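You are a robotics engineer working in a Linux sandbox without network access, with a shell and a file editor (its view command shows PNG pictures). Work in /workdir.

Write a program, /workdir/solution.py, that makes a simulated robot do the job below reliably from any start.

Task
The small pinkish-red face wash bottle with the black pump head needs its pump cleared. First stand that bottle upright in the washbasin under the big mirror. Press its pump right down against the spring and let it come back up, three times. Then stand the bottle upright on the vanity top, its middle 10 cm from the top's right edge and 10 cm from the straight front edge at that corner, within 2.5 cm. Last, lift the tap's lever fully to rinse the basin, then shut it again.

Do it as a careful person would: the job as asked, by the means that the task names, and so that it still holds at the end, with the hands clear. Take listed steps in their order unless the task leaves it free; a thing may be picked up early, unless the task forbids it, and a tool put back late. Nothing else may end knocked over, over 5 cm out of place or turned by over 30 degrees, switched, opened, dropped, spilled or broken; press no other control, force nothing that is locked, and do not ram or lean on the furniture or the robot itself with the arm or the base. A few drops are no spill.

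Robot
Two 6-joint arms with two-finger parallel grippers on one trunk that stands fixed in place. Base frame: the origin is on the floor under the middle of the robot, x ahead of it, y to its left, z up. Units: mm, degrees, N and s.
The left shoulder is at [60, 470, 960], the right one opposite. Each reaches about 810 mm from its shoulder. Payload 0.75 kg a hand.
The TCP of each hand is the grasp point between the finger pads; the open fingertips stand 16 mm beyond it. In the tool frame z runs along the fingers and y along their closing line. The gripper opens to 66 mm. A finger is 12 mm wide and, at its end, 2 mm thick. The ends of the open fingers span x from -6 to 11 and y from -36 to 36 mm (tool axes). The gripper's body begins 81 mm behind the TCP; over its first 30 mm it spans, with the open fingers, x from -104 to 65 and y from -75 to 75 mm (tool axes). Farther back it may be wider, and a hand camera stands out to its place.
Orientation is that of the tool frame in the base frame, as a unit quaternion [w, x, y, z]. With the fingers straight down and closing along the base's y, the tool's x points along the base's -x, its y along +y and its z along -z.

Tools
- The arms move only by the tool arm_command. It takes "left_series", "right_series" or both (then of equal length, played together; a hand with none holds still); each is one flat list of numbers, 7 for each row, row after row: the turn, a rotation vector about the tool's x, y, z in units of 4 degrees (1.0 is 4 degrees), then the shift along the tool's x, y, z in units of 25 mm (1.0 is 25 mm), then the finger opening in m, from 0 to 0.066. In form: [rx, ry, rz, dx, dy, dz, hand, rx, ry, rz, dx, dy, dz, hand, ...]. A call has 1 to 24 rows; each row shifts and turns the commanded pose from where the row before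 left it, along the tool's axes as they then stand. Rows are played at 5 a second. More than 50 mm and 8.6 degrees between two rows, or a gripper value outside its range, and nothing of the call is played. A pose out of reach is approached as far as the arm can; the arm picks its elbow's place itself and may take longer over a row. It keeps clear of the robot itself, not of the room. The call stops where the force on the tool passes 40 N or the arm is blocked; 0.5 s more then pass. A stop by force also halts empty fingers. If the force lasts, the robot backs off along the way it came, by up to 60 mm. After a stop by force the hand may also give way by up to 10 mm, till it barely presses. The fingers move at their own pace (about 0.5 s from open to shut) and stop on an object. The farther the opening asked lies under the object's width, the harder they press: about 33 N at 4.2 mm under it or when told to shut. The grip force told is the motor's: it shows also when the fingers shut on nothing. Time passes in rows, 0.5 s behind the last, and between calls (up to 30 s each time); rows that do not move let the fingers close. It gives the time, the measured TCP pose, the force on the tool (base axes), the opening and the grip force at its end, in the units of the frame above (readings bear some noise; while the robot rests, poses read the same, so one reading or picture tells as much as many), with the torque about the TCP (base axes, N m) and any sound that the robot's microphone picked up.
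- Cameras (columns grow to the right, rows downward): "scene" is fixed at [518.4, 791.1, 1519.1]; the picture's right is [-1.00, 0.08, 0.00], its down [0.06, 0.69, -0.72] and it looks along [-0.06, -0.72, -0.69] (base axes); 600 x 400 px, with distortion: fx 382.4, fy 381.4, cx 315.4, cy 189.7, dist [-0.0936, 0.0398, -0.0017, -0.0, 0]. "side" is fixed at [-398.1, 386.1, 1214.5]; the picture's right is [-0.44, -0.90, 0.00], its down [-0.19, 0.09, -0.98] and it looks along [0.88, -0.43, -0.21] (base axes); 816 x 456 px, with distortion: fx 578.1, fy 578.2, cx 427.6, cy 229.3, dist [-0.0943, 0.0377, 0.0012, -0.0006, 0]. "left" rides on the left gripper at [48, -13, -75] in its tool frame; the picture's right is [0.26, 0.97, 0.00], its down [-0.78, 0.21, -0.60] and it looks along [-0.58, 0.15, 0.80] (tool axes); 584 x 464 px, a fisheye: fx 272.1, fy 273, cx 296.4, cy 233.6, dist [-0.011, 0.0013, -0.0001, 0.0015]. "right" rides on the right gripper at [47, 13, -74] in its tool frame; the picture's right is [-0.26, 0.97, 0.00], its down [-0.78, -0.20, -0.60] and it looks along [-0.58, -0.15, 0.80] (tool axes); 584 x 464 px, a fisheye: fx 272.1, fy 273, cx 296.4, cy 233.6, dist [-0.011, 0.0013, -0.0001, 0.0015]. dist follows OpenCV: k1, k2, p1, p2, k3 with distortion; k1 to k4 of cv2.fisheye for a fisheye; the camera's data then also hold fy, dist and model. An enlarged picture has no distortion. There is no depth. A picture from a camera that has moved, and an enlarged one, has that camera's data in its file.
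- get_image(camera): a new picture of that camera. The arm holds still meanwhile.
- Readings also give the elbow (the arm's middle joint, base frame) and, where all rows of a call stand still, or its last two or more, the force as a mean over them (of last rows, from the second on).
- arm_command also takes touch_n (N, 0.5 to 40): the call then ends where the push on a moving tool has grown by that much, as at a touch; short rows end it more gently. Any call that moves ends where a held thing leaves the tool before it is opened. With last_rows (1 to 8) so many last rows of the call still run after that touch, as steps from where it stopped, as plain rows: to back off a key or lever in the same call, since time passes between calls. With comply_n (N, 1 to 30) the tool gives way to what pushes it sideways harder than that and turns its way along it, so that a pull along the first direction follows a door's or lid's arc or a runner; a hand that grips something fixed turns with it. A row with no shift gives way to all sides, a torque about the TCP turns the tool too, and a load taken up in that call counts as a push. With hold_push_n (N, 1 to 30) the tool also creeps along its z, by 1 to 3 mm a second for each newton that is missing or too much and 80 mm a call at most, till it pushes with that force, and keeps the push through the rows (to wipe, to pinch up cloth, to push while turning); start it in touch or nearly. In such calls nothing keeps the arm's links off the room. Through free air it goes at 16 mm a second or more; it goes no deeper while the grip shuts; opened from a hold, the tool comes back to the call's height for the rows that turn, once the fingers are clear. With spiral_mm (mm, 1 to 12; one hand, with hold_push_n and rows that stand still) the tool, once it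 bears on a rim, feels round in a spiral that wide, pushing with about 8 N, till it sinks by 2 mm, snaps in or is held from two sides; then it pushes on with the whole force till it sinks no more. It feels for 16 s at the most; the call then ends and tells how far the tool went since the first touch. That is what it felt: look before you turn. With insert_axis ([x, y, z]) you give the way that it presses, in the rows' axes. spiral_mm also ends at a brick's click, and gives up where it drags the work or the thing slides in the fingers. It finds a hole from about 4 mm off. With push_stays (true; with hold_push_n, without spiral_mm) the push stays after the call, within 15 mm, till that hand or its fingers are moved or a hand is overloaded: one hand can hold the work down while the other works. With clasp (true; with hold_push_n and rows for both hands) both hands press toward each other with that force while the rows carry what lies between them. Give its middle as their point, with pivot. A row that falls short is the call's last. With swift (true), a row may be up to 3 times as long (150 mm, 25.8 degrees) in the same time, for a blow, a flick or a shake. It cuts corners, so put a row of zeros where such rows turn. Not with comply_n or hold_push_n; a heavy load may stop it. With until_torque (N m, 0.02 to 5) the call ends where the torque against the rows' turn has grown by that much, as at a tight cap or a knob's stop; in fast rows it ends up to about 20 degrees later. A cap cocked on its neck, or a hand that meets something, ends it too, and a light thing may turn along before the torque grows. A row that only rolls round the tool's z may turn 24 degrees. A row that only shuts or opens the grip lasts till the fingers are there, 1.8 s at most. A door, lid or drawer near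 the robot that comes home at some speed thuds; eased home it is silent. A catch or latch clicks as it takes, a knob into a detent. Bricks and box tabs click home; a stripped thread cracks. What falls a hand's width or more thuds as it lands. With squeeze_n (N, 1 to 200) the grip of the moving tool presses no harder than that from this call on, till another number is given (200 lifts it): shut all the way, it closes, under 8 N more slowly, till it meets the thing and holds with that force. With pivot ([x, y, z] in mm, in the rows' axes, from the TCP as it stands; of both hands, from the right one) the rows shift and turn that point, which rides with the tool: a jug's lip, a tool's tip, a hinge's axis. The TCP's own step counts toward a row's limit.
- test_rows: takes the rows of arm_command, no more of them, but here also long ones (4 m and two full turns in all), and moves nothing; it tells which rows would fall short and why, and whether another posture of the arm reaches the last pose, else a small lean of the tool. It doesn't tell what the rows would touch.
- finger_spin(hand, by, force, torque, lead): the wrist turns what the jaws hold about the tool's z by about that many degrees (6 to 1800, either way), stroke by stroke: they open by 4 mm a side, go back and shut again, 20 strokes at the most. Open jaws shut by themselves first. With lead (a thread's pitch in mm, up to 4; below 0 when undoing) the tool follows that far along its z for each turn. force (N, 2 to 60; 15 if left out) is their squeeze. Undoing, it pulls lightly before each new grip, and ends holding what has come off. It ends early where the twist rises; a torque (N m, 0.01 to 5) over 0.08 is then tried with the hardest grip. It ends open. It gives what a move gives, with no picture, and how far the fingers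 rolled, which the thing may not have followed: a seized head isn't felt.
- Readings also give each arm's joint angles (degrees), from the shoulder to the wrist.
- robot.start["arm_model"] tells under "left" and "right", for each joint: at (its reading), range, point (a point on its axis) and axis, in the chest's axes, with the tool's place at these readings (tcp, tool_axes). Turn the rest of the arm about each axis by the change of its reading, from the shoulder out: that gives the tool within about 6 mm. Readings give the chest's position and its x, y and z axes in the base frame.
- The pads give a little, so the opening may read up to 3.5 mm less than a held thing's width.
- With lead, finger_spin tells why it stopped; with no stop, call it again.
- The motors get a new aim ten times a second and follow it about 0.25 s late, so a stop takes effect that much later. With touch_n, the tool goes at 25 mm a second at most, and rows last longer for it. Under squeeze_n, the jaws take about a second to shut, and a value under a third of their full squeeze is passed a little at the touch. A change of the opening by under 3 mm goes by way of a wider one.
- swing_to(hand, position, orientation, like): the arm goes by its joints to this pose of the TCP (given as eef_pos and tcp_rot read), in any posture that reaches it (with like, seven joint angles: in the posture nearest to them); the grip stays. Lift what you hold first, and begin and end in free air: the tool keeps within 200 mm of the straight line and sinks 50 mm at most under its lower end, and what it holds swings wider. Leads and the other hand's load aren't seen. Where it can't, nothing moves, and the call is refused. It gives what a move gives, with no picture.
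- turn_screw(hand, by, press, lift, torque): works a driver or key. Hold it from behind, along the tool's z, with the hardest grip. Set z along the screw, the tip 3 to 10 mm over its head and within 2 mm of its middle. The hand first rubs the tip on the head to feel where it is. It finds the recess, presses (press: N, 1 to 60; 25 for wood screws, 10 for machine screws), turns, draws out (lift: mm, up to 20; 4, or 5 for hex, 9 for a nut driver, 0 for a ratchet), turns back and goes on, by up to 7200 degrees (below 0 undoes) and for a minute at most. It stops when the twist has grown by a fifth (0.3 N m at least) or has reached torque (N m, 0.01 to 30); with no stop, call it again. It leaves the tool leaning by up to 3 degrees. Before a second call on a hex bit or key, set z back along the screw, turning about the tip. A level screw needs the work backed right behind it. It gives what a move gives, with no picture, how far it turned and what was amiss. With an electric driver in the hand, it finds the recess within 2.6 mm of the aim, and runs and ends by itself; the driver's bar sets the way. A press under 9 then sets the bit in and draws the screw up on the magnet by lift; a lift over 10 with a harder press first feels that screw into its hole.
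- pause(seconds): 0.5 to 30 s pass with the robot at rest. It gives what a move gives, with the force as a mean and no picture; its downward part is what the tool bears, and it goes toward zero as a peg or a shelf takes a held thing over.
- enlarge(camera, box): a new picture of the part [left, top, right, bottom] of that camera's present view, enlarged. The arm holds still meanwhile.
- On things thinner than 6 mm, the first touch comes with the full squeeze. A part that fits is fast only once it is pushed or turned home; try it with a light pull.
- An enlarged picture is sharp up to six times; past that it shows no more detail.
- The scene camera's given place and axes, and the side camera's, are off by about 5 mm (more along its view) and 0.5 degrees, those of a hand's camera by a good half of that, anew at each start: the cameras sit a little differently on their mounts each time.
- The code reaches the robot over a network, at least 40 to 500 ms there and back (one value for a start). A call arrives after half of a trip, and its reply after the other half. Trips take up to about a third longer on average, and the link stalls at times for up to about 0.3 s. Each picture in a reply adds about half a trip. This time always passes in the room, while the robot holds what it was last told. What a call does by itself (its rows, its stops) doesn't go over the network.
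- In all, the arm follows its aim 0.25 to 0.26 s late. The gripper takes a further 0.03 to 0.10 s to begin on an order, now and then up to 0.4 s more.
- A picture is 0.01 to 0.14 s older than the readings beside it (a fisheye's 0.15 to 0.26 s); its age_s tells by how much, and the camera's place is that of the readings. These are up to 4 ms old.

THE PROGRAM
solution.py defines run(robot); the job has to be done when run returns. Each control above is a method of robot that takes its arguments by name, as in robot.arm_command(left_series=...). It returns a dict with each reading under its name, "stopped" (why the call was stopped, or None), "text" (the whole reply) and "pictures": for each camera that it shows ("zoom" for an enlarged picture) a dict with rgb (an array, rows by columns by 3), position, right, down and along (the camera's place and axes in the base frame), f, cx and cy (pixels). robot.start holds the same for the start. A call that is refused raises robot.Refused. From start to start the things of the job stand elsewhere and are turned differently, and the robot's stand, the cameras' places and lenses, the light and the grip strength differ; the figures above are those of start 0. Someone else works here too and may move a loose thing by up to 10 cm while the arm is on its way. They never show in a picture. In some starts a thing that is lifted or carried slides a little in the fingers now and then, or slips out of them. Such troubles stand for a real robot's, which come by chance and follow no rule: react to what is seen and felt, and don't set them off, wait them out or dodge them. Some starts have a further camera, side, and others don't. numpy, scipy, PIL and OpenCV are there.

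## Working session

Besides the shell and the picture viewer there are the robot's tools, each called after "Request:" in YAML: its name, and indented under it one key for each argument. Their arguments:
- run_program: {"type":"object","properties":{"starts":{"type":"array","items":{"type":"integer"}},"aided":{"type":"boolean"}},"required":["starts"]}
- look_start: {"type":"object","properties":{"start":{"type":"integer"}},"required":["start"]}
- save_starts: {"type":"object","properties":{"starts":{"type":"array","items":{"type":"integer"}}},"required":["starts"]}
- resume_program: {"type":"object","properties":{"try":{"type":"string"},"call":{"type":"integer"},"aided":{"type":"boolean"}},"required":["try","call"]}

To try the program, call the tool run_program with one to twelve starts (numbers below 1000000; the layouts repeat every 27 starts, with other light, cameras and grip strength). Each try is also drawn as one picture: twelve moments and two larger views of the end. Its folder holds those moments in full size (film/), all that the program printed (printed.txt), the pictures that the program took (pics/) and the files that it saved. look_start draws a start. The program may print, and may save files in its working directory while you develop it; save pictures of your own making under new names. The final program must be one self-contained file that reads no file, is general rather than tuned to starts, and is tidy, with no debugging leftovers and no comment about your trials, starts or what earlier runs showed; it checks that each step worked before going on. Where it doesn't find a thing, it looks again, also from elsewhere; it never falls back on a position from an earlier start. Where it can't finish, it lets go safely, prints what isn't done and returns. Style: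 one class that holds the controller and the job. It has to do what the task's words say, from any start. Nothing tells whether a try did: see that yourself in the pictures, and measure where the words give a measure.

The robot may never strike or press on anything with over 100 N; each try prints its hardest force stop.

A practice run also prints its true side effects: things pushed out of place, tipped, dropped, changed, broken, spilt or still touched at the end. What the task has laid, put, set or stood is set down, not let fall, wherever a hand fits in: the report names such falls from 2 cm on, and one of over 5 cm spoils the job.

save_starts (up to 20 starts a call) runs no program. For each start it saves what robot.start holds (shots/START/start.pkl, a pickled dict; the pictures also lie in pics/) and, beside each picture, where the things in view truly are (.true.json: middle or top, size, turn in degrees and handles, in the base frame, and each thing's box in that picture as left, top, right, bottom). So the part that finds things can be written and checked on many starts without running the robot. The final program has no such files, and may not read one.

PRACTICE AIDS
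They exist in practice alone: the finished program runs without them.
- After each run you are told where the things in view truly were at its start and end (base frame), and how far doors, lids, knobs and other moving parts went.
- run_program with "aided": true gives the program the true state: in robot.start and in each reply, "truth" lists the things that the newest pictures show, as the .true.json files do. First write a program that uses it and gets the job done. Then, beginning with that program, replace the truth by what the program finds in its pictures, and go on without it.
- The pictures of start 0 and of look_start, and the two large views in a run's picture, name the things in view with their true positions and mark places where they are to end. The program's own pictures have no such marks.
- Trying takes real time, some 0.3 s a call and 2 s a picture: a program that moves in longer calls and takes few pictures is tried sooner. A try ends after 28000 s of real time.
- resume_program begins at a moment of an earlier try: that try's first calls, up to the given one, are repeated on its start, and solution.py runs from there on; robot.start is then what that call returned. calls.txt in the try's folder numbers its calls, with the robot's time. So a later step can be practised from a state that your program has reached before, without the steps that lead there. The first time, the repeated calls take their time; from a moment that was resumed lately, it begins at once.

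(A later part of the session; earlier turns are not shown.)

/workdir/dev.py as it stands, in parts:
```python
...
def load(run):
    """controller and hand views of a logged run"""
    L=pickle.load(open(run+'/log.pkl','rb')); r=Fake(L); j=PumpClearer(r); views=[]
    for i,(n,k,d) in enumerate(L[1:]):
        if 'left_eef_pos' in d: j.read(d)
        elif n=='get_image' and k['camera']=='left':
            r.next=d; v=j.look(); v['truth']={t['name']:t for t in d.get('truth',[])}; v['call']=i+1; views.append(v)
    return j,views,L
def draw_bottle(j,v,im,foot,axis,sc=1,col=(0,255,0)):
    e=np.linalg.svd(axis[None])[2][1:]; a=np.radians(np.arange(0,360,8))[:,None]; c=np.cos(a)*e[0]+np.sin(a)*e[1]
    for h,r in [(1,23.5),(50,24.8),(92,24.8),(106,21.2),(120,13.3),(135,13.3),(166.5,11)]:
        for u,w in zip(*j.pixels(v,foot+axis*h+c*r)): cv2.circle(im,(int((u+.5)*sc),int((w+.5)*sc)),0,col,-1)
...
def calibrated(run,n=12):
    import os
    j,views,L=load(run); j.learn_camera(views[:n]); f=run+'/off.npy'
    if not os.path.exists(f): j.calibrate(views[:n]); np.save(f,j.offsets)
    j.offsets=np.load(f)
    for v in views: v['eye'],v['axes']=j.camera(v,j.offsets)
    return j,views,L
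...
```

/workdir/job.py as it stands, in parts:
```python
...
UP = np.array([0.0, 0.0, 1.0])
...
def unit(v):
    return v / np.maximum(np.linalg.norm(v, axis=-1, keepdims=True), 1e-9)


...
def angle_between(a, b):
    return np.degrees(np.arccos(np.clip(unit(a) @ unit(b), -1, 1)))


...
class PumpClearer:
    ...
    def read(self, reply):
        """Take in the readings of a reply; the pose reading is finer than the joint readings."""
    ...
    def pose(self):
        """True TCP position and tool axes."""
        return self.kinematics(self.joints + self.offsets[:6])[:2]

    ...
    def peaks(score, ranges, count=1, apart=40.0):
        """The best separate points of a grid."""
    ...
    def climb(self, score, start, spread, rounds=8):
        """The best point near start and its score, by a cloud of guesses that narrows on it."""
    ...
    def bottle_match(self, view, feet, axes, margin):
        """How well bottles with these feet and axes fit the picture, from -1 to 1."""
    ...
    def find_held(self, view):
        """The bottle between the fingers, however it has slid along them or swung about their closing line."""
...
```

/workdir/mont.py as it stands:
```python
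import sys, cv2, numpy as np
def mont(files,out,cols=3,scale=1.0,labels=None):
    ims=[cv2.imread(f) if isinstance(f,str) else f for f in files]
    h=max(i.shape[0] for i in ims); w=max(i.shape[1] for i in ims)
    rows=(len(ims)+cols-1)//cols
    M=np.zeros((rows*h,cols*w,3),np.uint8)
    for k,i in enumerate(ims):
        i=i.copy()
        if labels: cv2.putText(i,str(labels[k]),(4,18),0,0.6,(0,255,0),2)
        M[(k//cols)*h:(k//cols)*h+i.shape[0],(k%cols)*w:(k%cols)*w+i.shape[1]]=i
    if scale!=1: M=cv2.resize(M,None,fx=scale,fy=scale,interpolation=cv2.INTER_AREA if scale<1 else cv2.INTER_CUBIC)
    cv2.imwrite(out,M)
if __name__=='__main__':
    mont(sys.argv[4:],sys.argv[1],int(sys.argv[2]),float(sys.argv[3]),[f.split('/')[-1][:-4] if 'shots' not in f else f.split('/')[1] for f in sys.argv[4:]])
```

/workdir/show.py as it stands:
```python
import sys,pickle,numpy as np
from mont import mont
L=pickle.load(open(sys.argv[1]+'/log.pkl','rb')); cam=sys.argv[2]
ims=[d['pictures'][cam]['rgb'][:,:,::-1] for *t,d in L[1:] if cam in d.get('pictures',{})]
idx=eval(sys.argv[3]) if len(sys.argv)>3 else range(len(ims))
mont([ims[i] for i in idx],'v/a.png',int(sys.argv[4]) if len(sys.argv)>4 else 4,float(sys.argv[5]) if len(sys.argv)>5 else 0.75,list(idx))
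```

```bash
cd /workdir && for r in 010_start15 009_start12 010_start19; do echo $r; grep -A22 -m1 gripped runs/$r/notes.txt | sed 's/ e pump.*//' | cut -c1-170; done; python3 - <<'E'
import glob,pickle,numpy as np
for run in sorted(glob.glob('runs/009_*')+glob.glob('runs/010_*')):
    L=pickle.load(open(run+'/log.pkl','rb')); first={}; moved={}
    for i,(n,k,d) in enumerate(L):
        for t in d.get('truth') or []:
            c=t.get('centre') or t.get('now')
            if c is None or t['name'].startswith('face wash') and i>34: continue
            key=(t['name'],)
            if key not in first: first[key]=[np.array(c)]
            elif min(np.linalg.norm(np.array(c)-f) for f in first[key])>3:
                first[key].append(np.array(c)); 
                if t['name'].startswith('face'): moved[key]=(i,c)
    print(run,moved)
E
```

```text
010_start15
32 gripped 48.6  | bottle:[532.0, 18.0, 899.0],0
34 carry [-0.4 -0.7  2.4] [ 17.7 -12.2  -6.8] None  | bottle:[531.0, 18.0, 966.0],0
35 hold [62.4  0.2 36.8] 1.22 1.33 0.43 48.6  | bottle:[531.0, 18.0, 966.0],0
37 carry [-1.9  0.7 -2.6] [-9.9  0.5  0.5] None  | bottle:[482.0, 346.0, 961.0],1
38 hold [61.9  0.7 36.7] 0.25 0.08 0.41 48.6  | bottle:[482.0, 346.0, 961.0],1
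39 carry [ 1.1 -2.5 -2. ] [-10.7   0.1   5.4] None  | bottle:[486.0, 342.0, 815.0],1
40 hold [64.9  5.6 54. ] 12.22 11.95 0.39 48.6  | bottle:[486.0, 342.0, 815.0],1
42 feel [ 1.1  2.4 -1.3] [478.1 335.6 818.3] [-0.1  0.1  3.3] 48.6 None  | bottle:[484.0, 338.0, 817.0],13
43 feel [ 0.6  2.4 -0.6] [478.6 335.6 815.1] [-12.1  -0.1   4.4] 48.6 None  | bottle:[484.0, 338.0, 814.0],13
44 feel [ 0.5  2.  -0.3] [478.7 336.  812.3] [3.6 0.8 4.5] 48.6 None  | bottle:[484.0, 339.0, 811.0],13
45 feel [ 0.9  1.3 -0.1] [478.2 336.7 809.6] [-11.8  -0.5   5.1] 48.6 None  | bottle:[484.0, 339.0, 808.0],13
46 feel [0.6 1.2 0.8] [478.6 336.8 806.2] [-12.3  -0.1   5.1] 48.6 None  | bottle:[484.0, 339.0, 805.0],13
47 feel [-0.4  0.9 -0.5] [479.6 337.1 805.1] [-11.4  -0.6   4.6] 48.6 None  | bottle:[485.0, 340.0, 804.0],13
48 feel [ 0.2  0.1 -0.2] [478.9 337.9 802.3] [ 3.9 -0.4  1.8] 48.6 None  | bottle:[485.0, 341.0, 801.0],13
49 feel [ 1.1  0.1 -0.1] [478.1 337.9 799.6] [ 0.2 -0.4  4. ] 48.6 None  | bottle:[484.0, 341.0, 798.0],13
50 feel [-0.3 -0.3 -0.7] [479.5 338.3 797.7] [-9.6  0.4  5.8] 48.6 None  | bottle:[485.0, 341.0, 797.0],13
51 feel [-0.3 -0.1 -0.7] [479.5 338.1 795.3] [-10.4  -0.3   6.4] 48.6 None  | bottle:[485.0, 340.0, 794.0],13
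52 feel [-1.9  0.1 -3.1] [481.1 337.9 795.1] [-10.4   0.1   9.5] 48.6 None  | bottle:[487.0, 340.0, 794.0],13
53 feel [-2.2 -0.  -5.4] [481.4 338.  794.9] [ 3.9  0.6 10.2] 48.6 None  | bottle:[487.0, 340.0, 794.0],12
54 feel [-2.2 -0.  -7.8] [481.4 338.  794.8] [ 2.8  0.4 11.5] 48.6 None  | bottle:[487.0, 340.0, 794.0],12
54 set down True [  3.3  -0.6 -10.7]  | bottle:[487.0, 340.0, 794.0],12
59 sight 60 [469.4 349.8 719.9] 0.58  | bottle:[474.0, 353.0, 790.0],0
61 sight 60 [470.6 349.1 720.5] 0.57  | bottle:[474.0, 353.0, 790.0],0
009_start12
33 gripped 48.6  | bottle:[585.0, -29.0, 899.0],0
35 carry [-1.3 -1.1 -4.7] [ 2.8 -1.8 -9.3] None  | bottle:[582.0, -29.0, 959.0],0
36 hold [59.   1.8 35.5] 1.32 0.88 0.47 48.6  | bottle:[582.0, -29.0, 959.0],0
38 carry [-1.   0.8  0.3] [2.4 0.7 3.1] None  | bottle:[535.0, 296.0, 965.0],1
39 hold [59.8  2.  38.1] 2.87 2.87 0.44 48.6  | bottle:[535.0, 295.0, 965.0],1
40 carry [-1.4 -0.7 -1.6] [-9.8  2.7  5. ] None  | bottle:[534.0, 294.0, 817.0],4
41 hold [59.6  6.3 47.8] 9.46 9.34 0.36 48.6  | bottle:[534.0, 294.0, 817.0],4
43 feel [-2.4  0.6 -1.8] [535.5 291.9 819.3] [-14.4   2.5   4.5] 48.6 None  | bottle:[539.0, 289.0, 812.0],13
44 feel [-1.1  0.6 -0.7] [534.1 291.9 815.7] [ 2.9 -0.5  4.7] 48.6 None  | bottle:[537.0, 289.0, 808.0],13
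45 feel [ 0.3  0.7 -0.6] [532.8 291.8 813.1] [0.9 0.  3.7] 48.6 None  | bottle:[536.0, 289.0, 806.0],13
46 feel [ 0.4  1.  -1.5] [532.7 291.4 811.5] [ 3.2 -0.5  3.9] 48.6 None  | bottle:[536.0, 289.0, 805.0],13
47 feel [ 1.2  0.8 -0.4] [531.8 291.7 807.9] [-0.8 -1.1  3.7] 48.6 None  | bottle:[535.0, 289.0, 801.0],13
48 feel [ 1.6  0.8 -0.8] [531.5 291.7 805.8] [-0.9 -0.2  3.8] 48.6 None  | bottle:[534.0, 289.0, 799.0],13
49 feel [-1.   1.1 -2.1] [534.  291.4 804.6] [-12.8   1.2   5.9] 48.6 None  | bottle:[537.0, 289.0, 798.0],13
50 feel [ 0.1  0.7 -2.7] [533.  291.7 802.7] [3.8 0.  4.7] 48.6 None  | bottle:[536.0, 289.0, 796.0],13
51 feel [ 0.3  0.7 -3.2] [532.7 291.8 800.7] [-1.8 -0.7  5.6] 48.6 None  | bottle:[536.0, 289.0, 794.0],13
52 feel [-0.1  0.7 -5.6] [533.2 291.8 800.6] [-5.3  0.2  9.4] 48.6 None  | bottle:[536.0, 289.0, 794.0],13
53 feel [-0.6  0.6 -7.9] [533.7 291.9 800.4] [-10.9   1.   13.9] 48.6 None  | bottle:[537.0, 289.0, 794.0],13
54 feel [ -1.5   1.1 -10.5] [534.6 291.3 800.5] [-12.5   2.1  15.5] 48.6 None  | bottle:[537.0, 289.0, 794.0],13
54 set down True [ 1.8 -2.4 -5.6]  | bottle:[537.0, 289.0, 794.0],13
59 sight 60 [531.3 298.6 728. ] 0.66  | bottle:[532.0, 298.0, 790.0],0
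63 pump [530.1 300.4 727.2] 0.45 0.54  | bottle:[532.0, 298.0, 790.0],0
71 feel [ 0.  -1.4  0.5] [530.3 299.4 915.2] [ 3.5 -0.7  6.4] 0.0 None  | bottle:[532.0, 298.0, 790.0],0
010_start19
33 gripped 48.8  | bottle:[532.0, -40.0, 899.0],0
35 carry [ 0.7  1.2 -5.5] [ 20.9 -17.1  -6.5] None  | bottle:[535.0, -45.0, 913.0],2
36 hold [98.3  2.5 63.9] 1.49 1.74 0.5 44.5  | bottle:[535.0, -45.0, 913.0],2
38 carry [-0.7 -0.1 -1.6] [-1.4 -0.6  2.4] None  | bottle:[480.0, 293.0, 959.0],1
39 hold [76.3 -3.4 95.9] 17.68 17.71 0.44 41.3  | bottle:[480.0, 293.0, 959.0],1
40 carry [-1.4 -0.8  0.9] [-12.2   3.5   1.9] None  | bottle:[474.0, 310.0, 816.0],17
41 hold [103.8   1.1  66.4] 18.38 17.88 0.53 41.3  | bottle:[474.0, 310.0, 816.0],17
43 feel [ 0.2  0.6 -0.3] [483.7 302.6 852.7] [-11.4  -1.8   4.7] 41.3 None  | bottle:[482.0, 293.0, 803.0],1
44 feel [-2.6 -0.  -3.1] [486.4 303.3 852.9] [-10.    0.5   5. ] 41.3 None  | bottle:[486.0, 294.0, 803.0],2
45 feel [ 1.7 -0.6 -0.3] [482.2 303.8 847.7] [ 0.9 -1.8  4.9] 41.3 None  | bottle:[481.0, 294.0, 798.0],1
46 feel [ 0.7 -0.5  0.3] [483.2 303.8 844.6] [-12.4  -1.6   5.4] 41.3 None  | bottle:[482.0, 294.0, 795.0],1
47 feel [-0.7  2.8 -1.4] [484.5 300.5 843.8] [-11.1   0.8   5.5] 41.3 None  | bottle:[484.0, 291.0, 794.0],1
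48 feel [ 0.4 -0.3 -1.1] [483.5 303.6 841. ] [ 4.9 -1.9  6.6] 41.3 None  | bottle:[482.0, 294.0, 791.0],1
49 feel [-0.4  0.4 -3.3] [484.2 302.8 840.7] [-12.   -1.6   6.4] 41.3 None  | bottle:[483.0, 294.0, 791.0],1
50 feel [-2.9 -1.1 -5.4] [486.8 304.4 840.3] [7.6 0.7 6. ] 41.3 None  | bottle:[485.0, 295.0, 791.0],0
51 feel [-0.9 -0.4 -8.3] [484.8 303.6 840.7] [ 6.3 -0.9 11.2] 41.3 None  | bottle:[484.0, 294.0, 791.0],1
51 set down True [ 2.3 -0.5 -0. ]  | bottle:[484.0, 294.0, 791.0],1
56 sight 130 [493.7 290.9 715.7] 0.64  | bottle:[485.0, 293.0, 790.0],0
58 sight 60 [493.2 292.5 718.1] 0.59  | bottle:[485.0, 293.0, 790.0],0
62 pump [490.5 294.5 717.4] 0.69 0.52  | bottle:[485.0, 293.0, 790.0],0
69 feel [ 0.3 -0.8  1.1] [493.7 293.  904.8] [-2.7 -0.5  3.4] 0.0 None  | bottle:[485.0, 293.0, 790.0],0
70 feel [0.1 0.3 1.1] [493.8 291.9 901.3] [-2.   2.8  6.1] 0.0 None  | bottle:[485.0, 293.0, 790.0],0
71 feel [-0.5  0.4 -1.1] [494.4 291.8 900. ] [ 4.4 -0.5  7.7] 0.0 None  | bottle:[485.0, 293.0, 791.0],0
runs/009_start10 {}
runs/009_start11 {('face wash bottle',): (34, [536.0, 27.0, 947.0]), ('face wash bottle pump',): (34, [538.0, 18.0, 1040.0])}
runs/009_start12 {('face wash bottle',): (34, [580.0, -28.0, 935.0]), ('face wash bottle pump',): (34, [582.0, -23.0, 1028.0])}
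runs/009_start13 {('face wash bottle',): (34, [531.0, 18.0, 968.0]), ('face wash bottle pump',): (34, [531.0, 25.0, 1061.0])}
runs/009_start3 {}
runs/009_start7 {}
runs/009_start8 {}
runs/009_start9 {('face wash bottle',): (34, [579.0, -37.0, 900.0]), ('face wash bottle pump',): (34, [583.0, -39.0, 994.0])}
runs/010_start14 {('face wash bottle',): (34, [535.0, 20.0, 966.0]), ('face wash bottle pump',): (34, [541.0, 22.0, 1060.0])}
runs/010_start15 {('face wash bottle',): (34, [531.0, 18.0, 966.0]), ('face wash bottle pump',): (34, [533.0, 25.0, 1059.0])}
runs/010_start16 {}
runs/010_start17 {('face wash bottle',): (34, [531.0, 8.0, 969.0]), ('face wash bottle pump',): (34, [527.0, 3.0, 1062.0])}
runs/010_start18 {('face wash bottle',): (34, [534.0, 11.0, 967.0]), ('face wash bottle pump',): (34, [532.0, 19.0, 1060.0])}
runs/010_start19 {('face wash bottle',): (34, [536.0, -44.0, 903.0]), ('face wash bottle pump',): (34, [535.0, -41.0, 997.0])}
runs/010_start20 {('face wash bottle',): (34, [533.0, 2.0, 943.0]), ('face wash bottle pump',): (34, [537.0, 8.0, 1037.0])}
runs/010_start21 {}
runs/010_start22 {('face wash bottle',): (34, [535.0, 28.0, 970.0]), ('face wash bottle pump',): (34, [526.0, 30.0, 1063.0])}
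runs/010_start23 {('face wash bottle',): (34, [584.0, -18.0, 946.0]), ('face wash bottle pump',): (34, [580.0, -23.0, 1040.0])}
```

```bash
cd /workdir && cat t10.py; python3 - <<'E'
import pickle
L=pickle.load(open('runs/010_start15/log.pkl','rb'))
for t in L[40][2]['truth']:
    if t['name'].startswith('face'): print(t)
E
cat > t13.py <<'E'
from dev import *
ims=[]
for run,calls in (('runs/010_start15',(35,38,40)),('runs/009_start12',(36,39,41)),('runs/010_start19',(36,39,41))):
    j,views,L=calibrated(run)
    for c in calls:
        v=[v for v in views if v['call']==c][0]; j.joints=v['joints']
        foot,axis,val=j.find_held(v)
        im=v['rgb'][:,:,::-1].copy(); draw_bottle(j,v,im,foot,axis)
        cv2.putText(im,'%.0f %.2f true %s'%(angle_between(axis,UP),val,v['truth']['face wash bottle'].get('tilt')),(10,450),0,0.8,(255,255,0),2)
        ims.append(im)
mont(ims,'v/a.png',3,1.0)
E
python3 t13.py
```

```text
from dev import *
import os
PumpClearer.note=lambda *a:None
def data(runs):
    out=[]
    for run in runs:
        j,views,L=calibrated(run)
        for v in views[12:]:
            k=v['call']-1
            while 'left_finger_gap' not in L[k][2]: k-=1
            T=v['truth']
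            if 40<L[k][2]['left_finger_gap']<52 and 'face wash bottle pump' in T:
                c=np.array(T['face wash bottle']['centre']); h=np.array(T['face wash bottle pump']['handles'][0])
                out.append((run,j,v,unit(h-c)))
    return out
if __name__=='__main__':
    D=data(sorted(glob.glob('runs/00[78]_*'))); E=[]
    t=time.time()
    for run,j,v,ta in D:
        j.joints=v['joints']; at,ax=j.pose(); f,a,val=j.find_held(v)
        e=np.degrees(np.cross(ta,a))@ax
        E.append([e[1],np.hypot(e[0],e[2]),val])
    E=np.array(E); print(E[:,0]); print(E[:,1]); print(E[:,2]*100); print(np.sqrt((E**2).mean(0)),(time.time()-t)/len(D))
{'name': 'face wash bottle', 'centre': [486.0, 342.0, 815.0], 'size': [50.0, 50.0, 137.0], 'yaw': 167.0, 'tilt': 1, 'foot_top_z': [745.0, 884.0]}
{'name': 'face wash bottle pump', 'centre': [489.0, 348.0, 908.0], 'handles': [[488.0, 341.0, 914.0]], 'moves': 'slides', 'axis': [-0.02, 0.01, -1.0], 'now': -0.0, 'shut_open': [0.0, 13.0]}
calibrated [-0.1  0.1  0.1  0.8  1.6 -1.3  0.1  0.1  0.1 -2.7  2.4  5.4] 1842 1115 642 0.45
calibrated [ 0.  -0.6 -0.2 -0.8  1.9 -0.9 -0.  -0.  -0.  -2.   0.2  4.6] 1990 1162 658 0.38
calibrated [ 0.   0.6  0.1 -0.8 -1.9 -4.   0.2  0.1  0.1  2.4  1.3 -1.1] 2096 1264 713 0.46
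```

View /workdir/v/a.png

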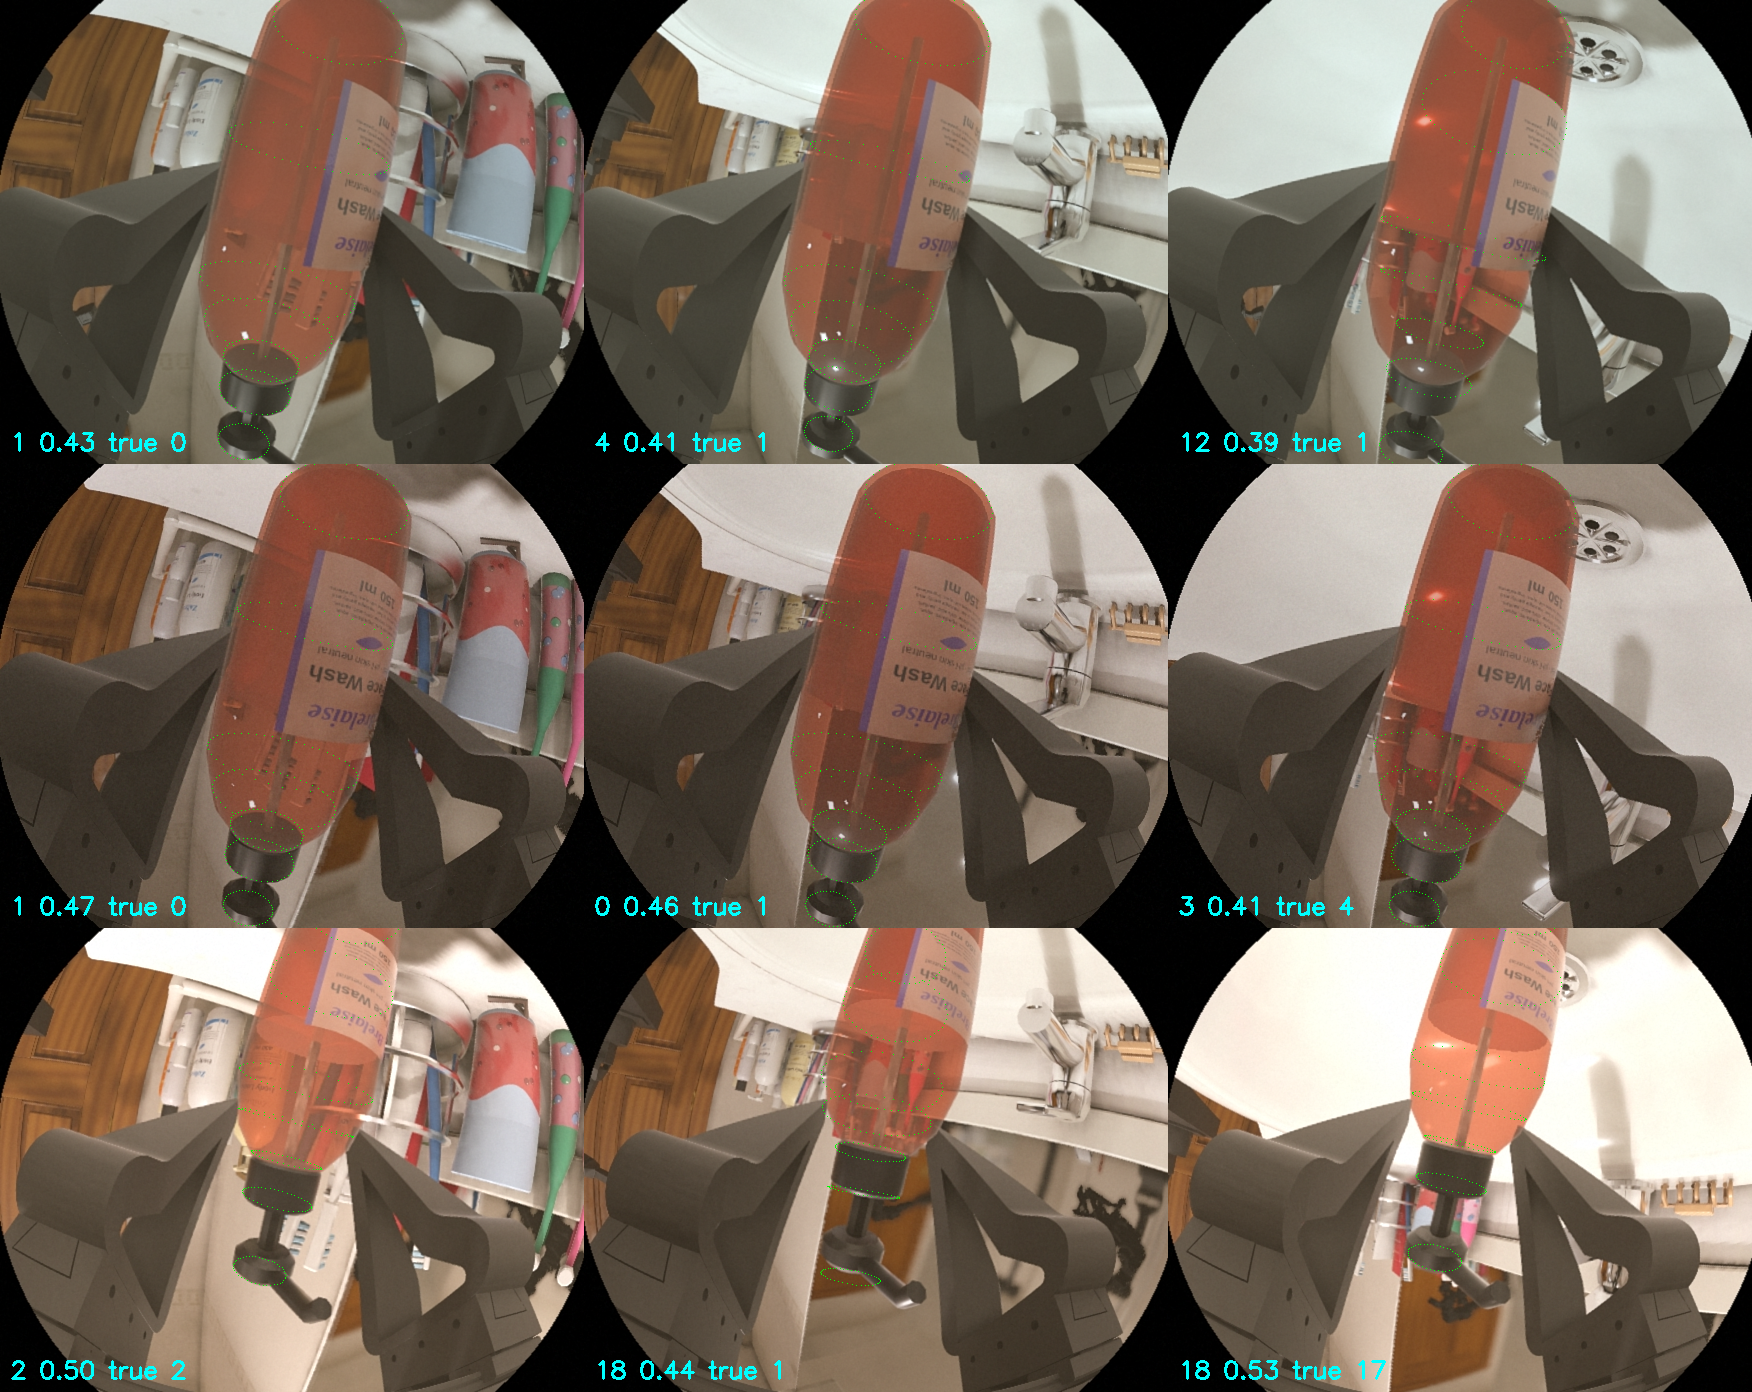

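```bash
cd /workdir && nproc && cat > t14.py <<'E'
from dev import *
import os
from multiprocessing import Pool
PumpClearer.note=lambda *a:None
def data(run):
    out=[]
    j,views,L=calibrated(run); prevgap=66
    for v in views[12:]:
        k=v['call']-1
        while 'left_finger_gap' not in L[k][2]: k-=1
        T=v['truth']; gap=L[k][2]['left_finger_gap']
        if 20<gap<52 and 'face wash bottle pump' in T and 'face wash bottle' in T:
            c=np.array(T['face wash bottle']['centre']); h=np.array(T['face wash bottle pump']['handles'][0])
            v={k:x for k,x in v.items()}; v['true_axis']=unit(h-c); v['gap']=gap; v['first']=prevgap>60; v['true_centre']=c
            out.append(v)
        prevgap=gap
    j.robot=None
    return run,j,out
if __name__=='__main__':
    D=Pool(4).map(data,sorted(glob.glob('runs/00[789]_*')+glob.glob('runs/010_*')))
    pickle.dump(D,open('/tmp/held.pkl','wb')); print(sum(len(d[2]) for d in D))
E
time python3 t14.py
```

```text
2
147
real	1m19.870s
user	2m30.278s
sys	0m5.330s
```

```bash
cd /workdir && cat > t15.py <<'E'
from dev import *
from multiprocessing import Pool
PumpClearer.note=lambda *a:None
D=pickle.load(open('/tmp/held.pkl','rb'))
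def old(j,v,prev):
    f,a,val=j.find_held(v); return f,a,val,None
def new(j,v,prev,pen=0.001,margins=((3,1),(1.5,.5),(0.8,.25)),npk=3,rounds=8):
    at,axes=j.pose()
    def poses(g):
        height,depth,swing,aside,lean=g.T[...,None]
        axis=unit(-np.cos(np.radians(swing))*axes[:,0]-np.sin(np.radians(swing))*axes[:,2]+np.radians(lean)*axes[:,1])
        return at-axis*height+np.cross(axes[:,1],axis)*depth+axes[:,1]*aside,axis
    def score(g,margin):
        return j.bottle_match(v,*poses(g),margin)-pen*(np.abs(g[:,2]-prev[2])+np.abs(g[:,1]-prev[1])+(g[:,3]**2+g[:,4]**2))
    ranges=[np.arange(45,160,4.0),np.arange(-28,29,4.0),np.arange(-30,100,4.0),[0.],[0.]]
    fits=[]
    for g in [prev]+j.peaks(lambda g:score(g,4.0),ranges,npk,14.0):
        for m,p in margins: g,val=j.climb(lambda g:score(g,m),g,np.array([3,3,4,1,1])*p,rounds)
        fits.append((val,g))
    val,g=max(fits,key=lambda f:f[0]); f,a=poses(g[None]); return f[0],a[0],val,g
def job(d):
    run,j,views=d; E=[]
    for v in views:
        j.joints=v['joints']; at,ax=j.pose()
        if v['first'] or not E: prev=np.array([70,3,np.degrees(np.arcsin(-ax[2,2]))*-1*-1,0,0.]); prev[2]=30
        f,a,val,g=eval(sys.argv[1]); prev=g
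        e=np.degrees(np.cross(v['true_axis'],a))@ax
        E.append([e[1],np.hypot(e[0],e[2]),val,v['gap']])
        if abs(e[1])>4.5: print(run,v['call'],E[-1],g)
    return E
if __name__=='__main__':
    t=time.time(); np.set_printoptions(precision=2)
    E=np.array(sum(Pool(2).map(job,D),[]))
    print('rms',np.sqrt((E[:,:2]**2).mean(0)),'mean',E[:,0].mean(),'max',np.abs(E[:,:2]).max(0),'minval',E[:,2].min(),(time.time()-t)*2/len(E))
E
export OMP_NUM_THREADS=1 OPENBLAS_NUM_THREADS=1; python3 t15.py "old(j,v,prev)"; python3 t15.py "new(j,v,prev,0)"; python3 t15.py "new(j,v,prev,0.001)"
```

```text
rms [3.24 0.88] mean -0.4801249447271254 max [18.01  4.5 ] minval 0.3440966415510286 1.0282758920371127
rms [3.88 0.82] mean 0.03357691495951353 max [32.82  4.81] minval 0.3753364096605966 1.5395726054704109
runs/009_start11 41 [np.float64(-4.892237728468077), np.float64(1.8796506854333515), np.float64(0.46605290596213106), 48.6] [70.87 -3.17 35.14 -0.38 -2.66]
runs/007_start5 38 [np.float64(-13.57021294277867), np.float64(7.060186182467346), np.float64(0.3684094540436661), 48.4] [109.16  -2.36  78.13   0.68  -1.43]
runs/007_start5 40 [np.float64(-14.462305503677635), np.float64(7.075726588655926), np.float64(0.4502899948566657), 48.4] [108.68  -4.53  79.08  -0.45  -1.88]
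rms [2.31 0.98] mean 0.5061056924521933 max [14.46  7.08] minval 0.3684094540436661 1.5729989324297224
```

```bash
cd /workdir && python3 - <<'E'
s=open('t15.py').read()
s=s.replace("print(run,v['call'],E[-1],g)","print(run,v['call'],np.array(E[-1]),g,flush=True)")
s=s.replace("prev[2]=30","prev[2]=np.degrees(np.arcsin(-ax[2,2]))")
s=s.replace("pen*(np.abs(g[:,2]-prev[2])+np.abs(g[:,1]-prev[1])+(g[:,3]**2+g[:,4]**2))","np.minimum(pen*(np.abs(g[:,2]-prev[2])+np.abs(g[:,1]-prev[1])),cap)-0.001*(g[:,3]**2+g[:,4]**2)")
s=s.replace("pen=0.001,","pen=0.001,cap=1,")
open('t15.py','w').write(s)
E
export OMP_NUM_THREADS=1 OPENBLAS_NUM_THREADS=1; python3 t15.py "new(j,v,prev,0)"; python3 t15.py "new(j,v,prev,0.002,0.025)"
```

```text
runs/007_start5 38 [-15.05   7.86   0.42  48.4 ] [109.29  -2.46  79.67   0.7   -2.26]
runs/009_start11 41 [-11.34   0.92   0.39  48.6 ] [74.42 -5.37 41.66 -0.7  -1.67]
runs/009_start12 41 [-28.75   1.43   0.42  48.6 ] [ 78.73 -27.76  59.99   0.74  -1.42]
runs/009_start8 42 [-32.75   0.43   0.37  48.1 ] [ 76.9  -34.92  65.23  -0.14  -0.28]
rms [4.23 0.85] mean 0.053716533505148704 max [32.75  7.86] minval 0.37473758875586394 1.6373680919206062
runs/007_start5 38 [-15.05   7.86   0.39  48.4 ] [109.29  -2.46  79.67   0.7   -2.26]
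runs/007_start5 40 [-14.85   7.28   0.45  48.4 ] [108.67  -4.37  79.49  -0.35  -2.1 ]
runs/009_start11 41 [-4.92  1.88  0.46 48.6 ] [70.9  -3.17 35.17 -0.4  -2.66]
rms [2.33 1.02] mean 0.5020815657661544 max [15.05  7.86] minval 0.39096511276415025 1.7752332590064224
```

```bash
cd /workdir && python3 - <<'E'
import pickle,numpy as np
L=pickle.load(open('runs/010_start15/log.pkl','rb'))
for h in ('left','right'):
    m=L[0][2]['arm_model'][h]
    for k,v in m.items(): print(h,k,v)
print([k for k in L[0][2]])
J=np.array([d['left_joint angles'] for n,k,d in L if 'left_joint angles' in d]); print(J.min(0),J.max(0))
for i in (32,54,75,170): print(i,L[i][2].get('left_joint angles'),L[i][2].get('left_elbow'))
E
python3 show.py runs/007_start5 left "range(16,19)" 3 1.0
```

```text
left at [48.94, -0.63, 0.01, 72.29, 0.13, 108.91, 48.82]
left range [[-175.0, 175.0], [-104.0, 70.0], [0.0, 0.0], [2.0, 178.0], [-175.0, 175.0], [-105.0, 126.0], [-175.0, 175.0]]
left point [[60.0, 470.0, -48.0], [60.0, 470.0, 0.0], [60.0, 470.0, 0.0], [97.0, 427.6, 300.6], [221.7, 284.5, 363.6], [284.0, 212.9, 395.0], [283.2, 213.5, 290.3]]
left axis [[0.0, 0.0, -1.0], [0.754, 0.6569, 0.0], [0.0, 0.0, 0.0], [0.754, 0.6569, 0.0], [-0.6235, 0.7157, -0.3147], [0.7544, 0.6564, -0.0021], [0.0081, -0.006, 1.0]]
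left slides [False, False, False, False, False, False, False]
left tcp [282.5, 214.1, 195.3]
left tool_axes [[-1.0, 0.0019, 0.0073], [0.002, 1.0, 0.006], [-0.0073, 0.006, -1.0]]
right at [0.01, -19.31, 0.0, 90.74, 0.09, 108.9, 0.15]
right range [[-175.0, 175.0], [-104.0, 70.0], [0.0, 0.0], [2.0, 178.0], [-175.0, 175.0], [-105.0, 126.0], [-175.0, 175.0]]
right point [[60.0, -470.0, -48.1], [60.0, -470.0, 0.0], [60.0, -470.0, 0.0], [17.0, -470.0, 302.8], [206.6, -470.0, 366.5], [301.3, -470.0, 398.4], [300.8, -469.8, 293.6]]
right axis [[0.0, 0.0, 1.0], [-0.0001, 1.0, 0.0], [0.0, 0.0, 0.0], [-0.0001, 1.0, 0.0], [0.9479, 0.0001, 0.3186], [-0.0006, 1.0, 0.0015], [-0.0057, 0.0015, -1.0]]
right slides [False, False, False, False, False, False, False]
right tcp [300.3, -469.7, 198.7]
right tool_axes [[-1.0, 0.0028, 0.0049], [0.0028, 1.0, 0.0015], [-0.0049, 0.0015, -1.0]]
['stopped', 'text', 'time', 'left_eef_pos', 'left_tcp_rot', 'left_force', 'left_moment', 'left_finger_gap', 'left_grip_force', 'left_joint angles', 'left_elbow', 'right_eef_pos', 'right_tcp_rot', 'right_force', 'right_moment', 'right_finger_gap', 'right_grip_force', 'right_joint angles', 'right_elbow', 'chest position', 'chest axes', 'truth', 'pictures', 'arm_model']
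[ -29.6  -16.5    0.    60.8  -47.3   16.7 -155.8] [ 57.7  43.    0.  131.9 101.5 108.9  57.7]
32 [37.5, 38.9, 0.0, 82.5, 86.4, 21.7, -100.0] [246.1, 327.1, 1156.1]
54 [0.5, 30.0, 0.0, 120.2, 87.4, 38.7, -134.1] [261.1, 467.9, 1190.0]
75 [16.7, 19.1, 0.0, 94.2, -0.7, 64.9, -42.0] [207.9, 426.0, 1224.0]
170 [16.4, 20.2, 0.0, 89.1, -29.6, 24.2, 37.2] [212.9, 425.1, 1221.0]
```

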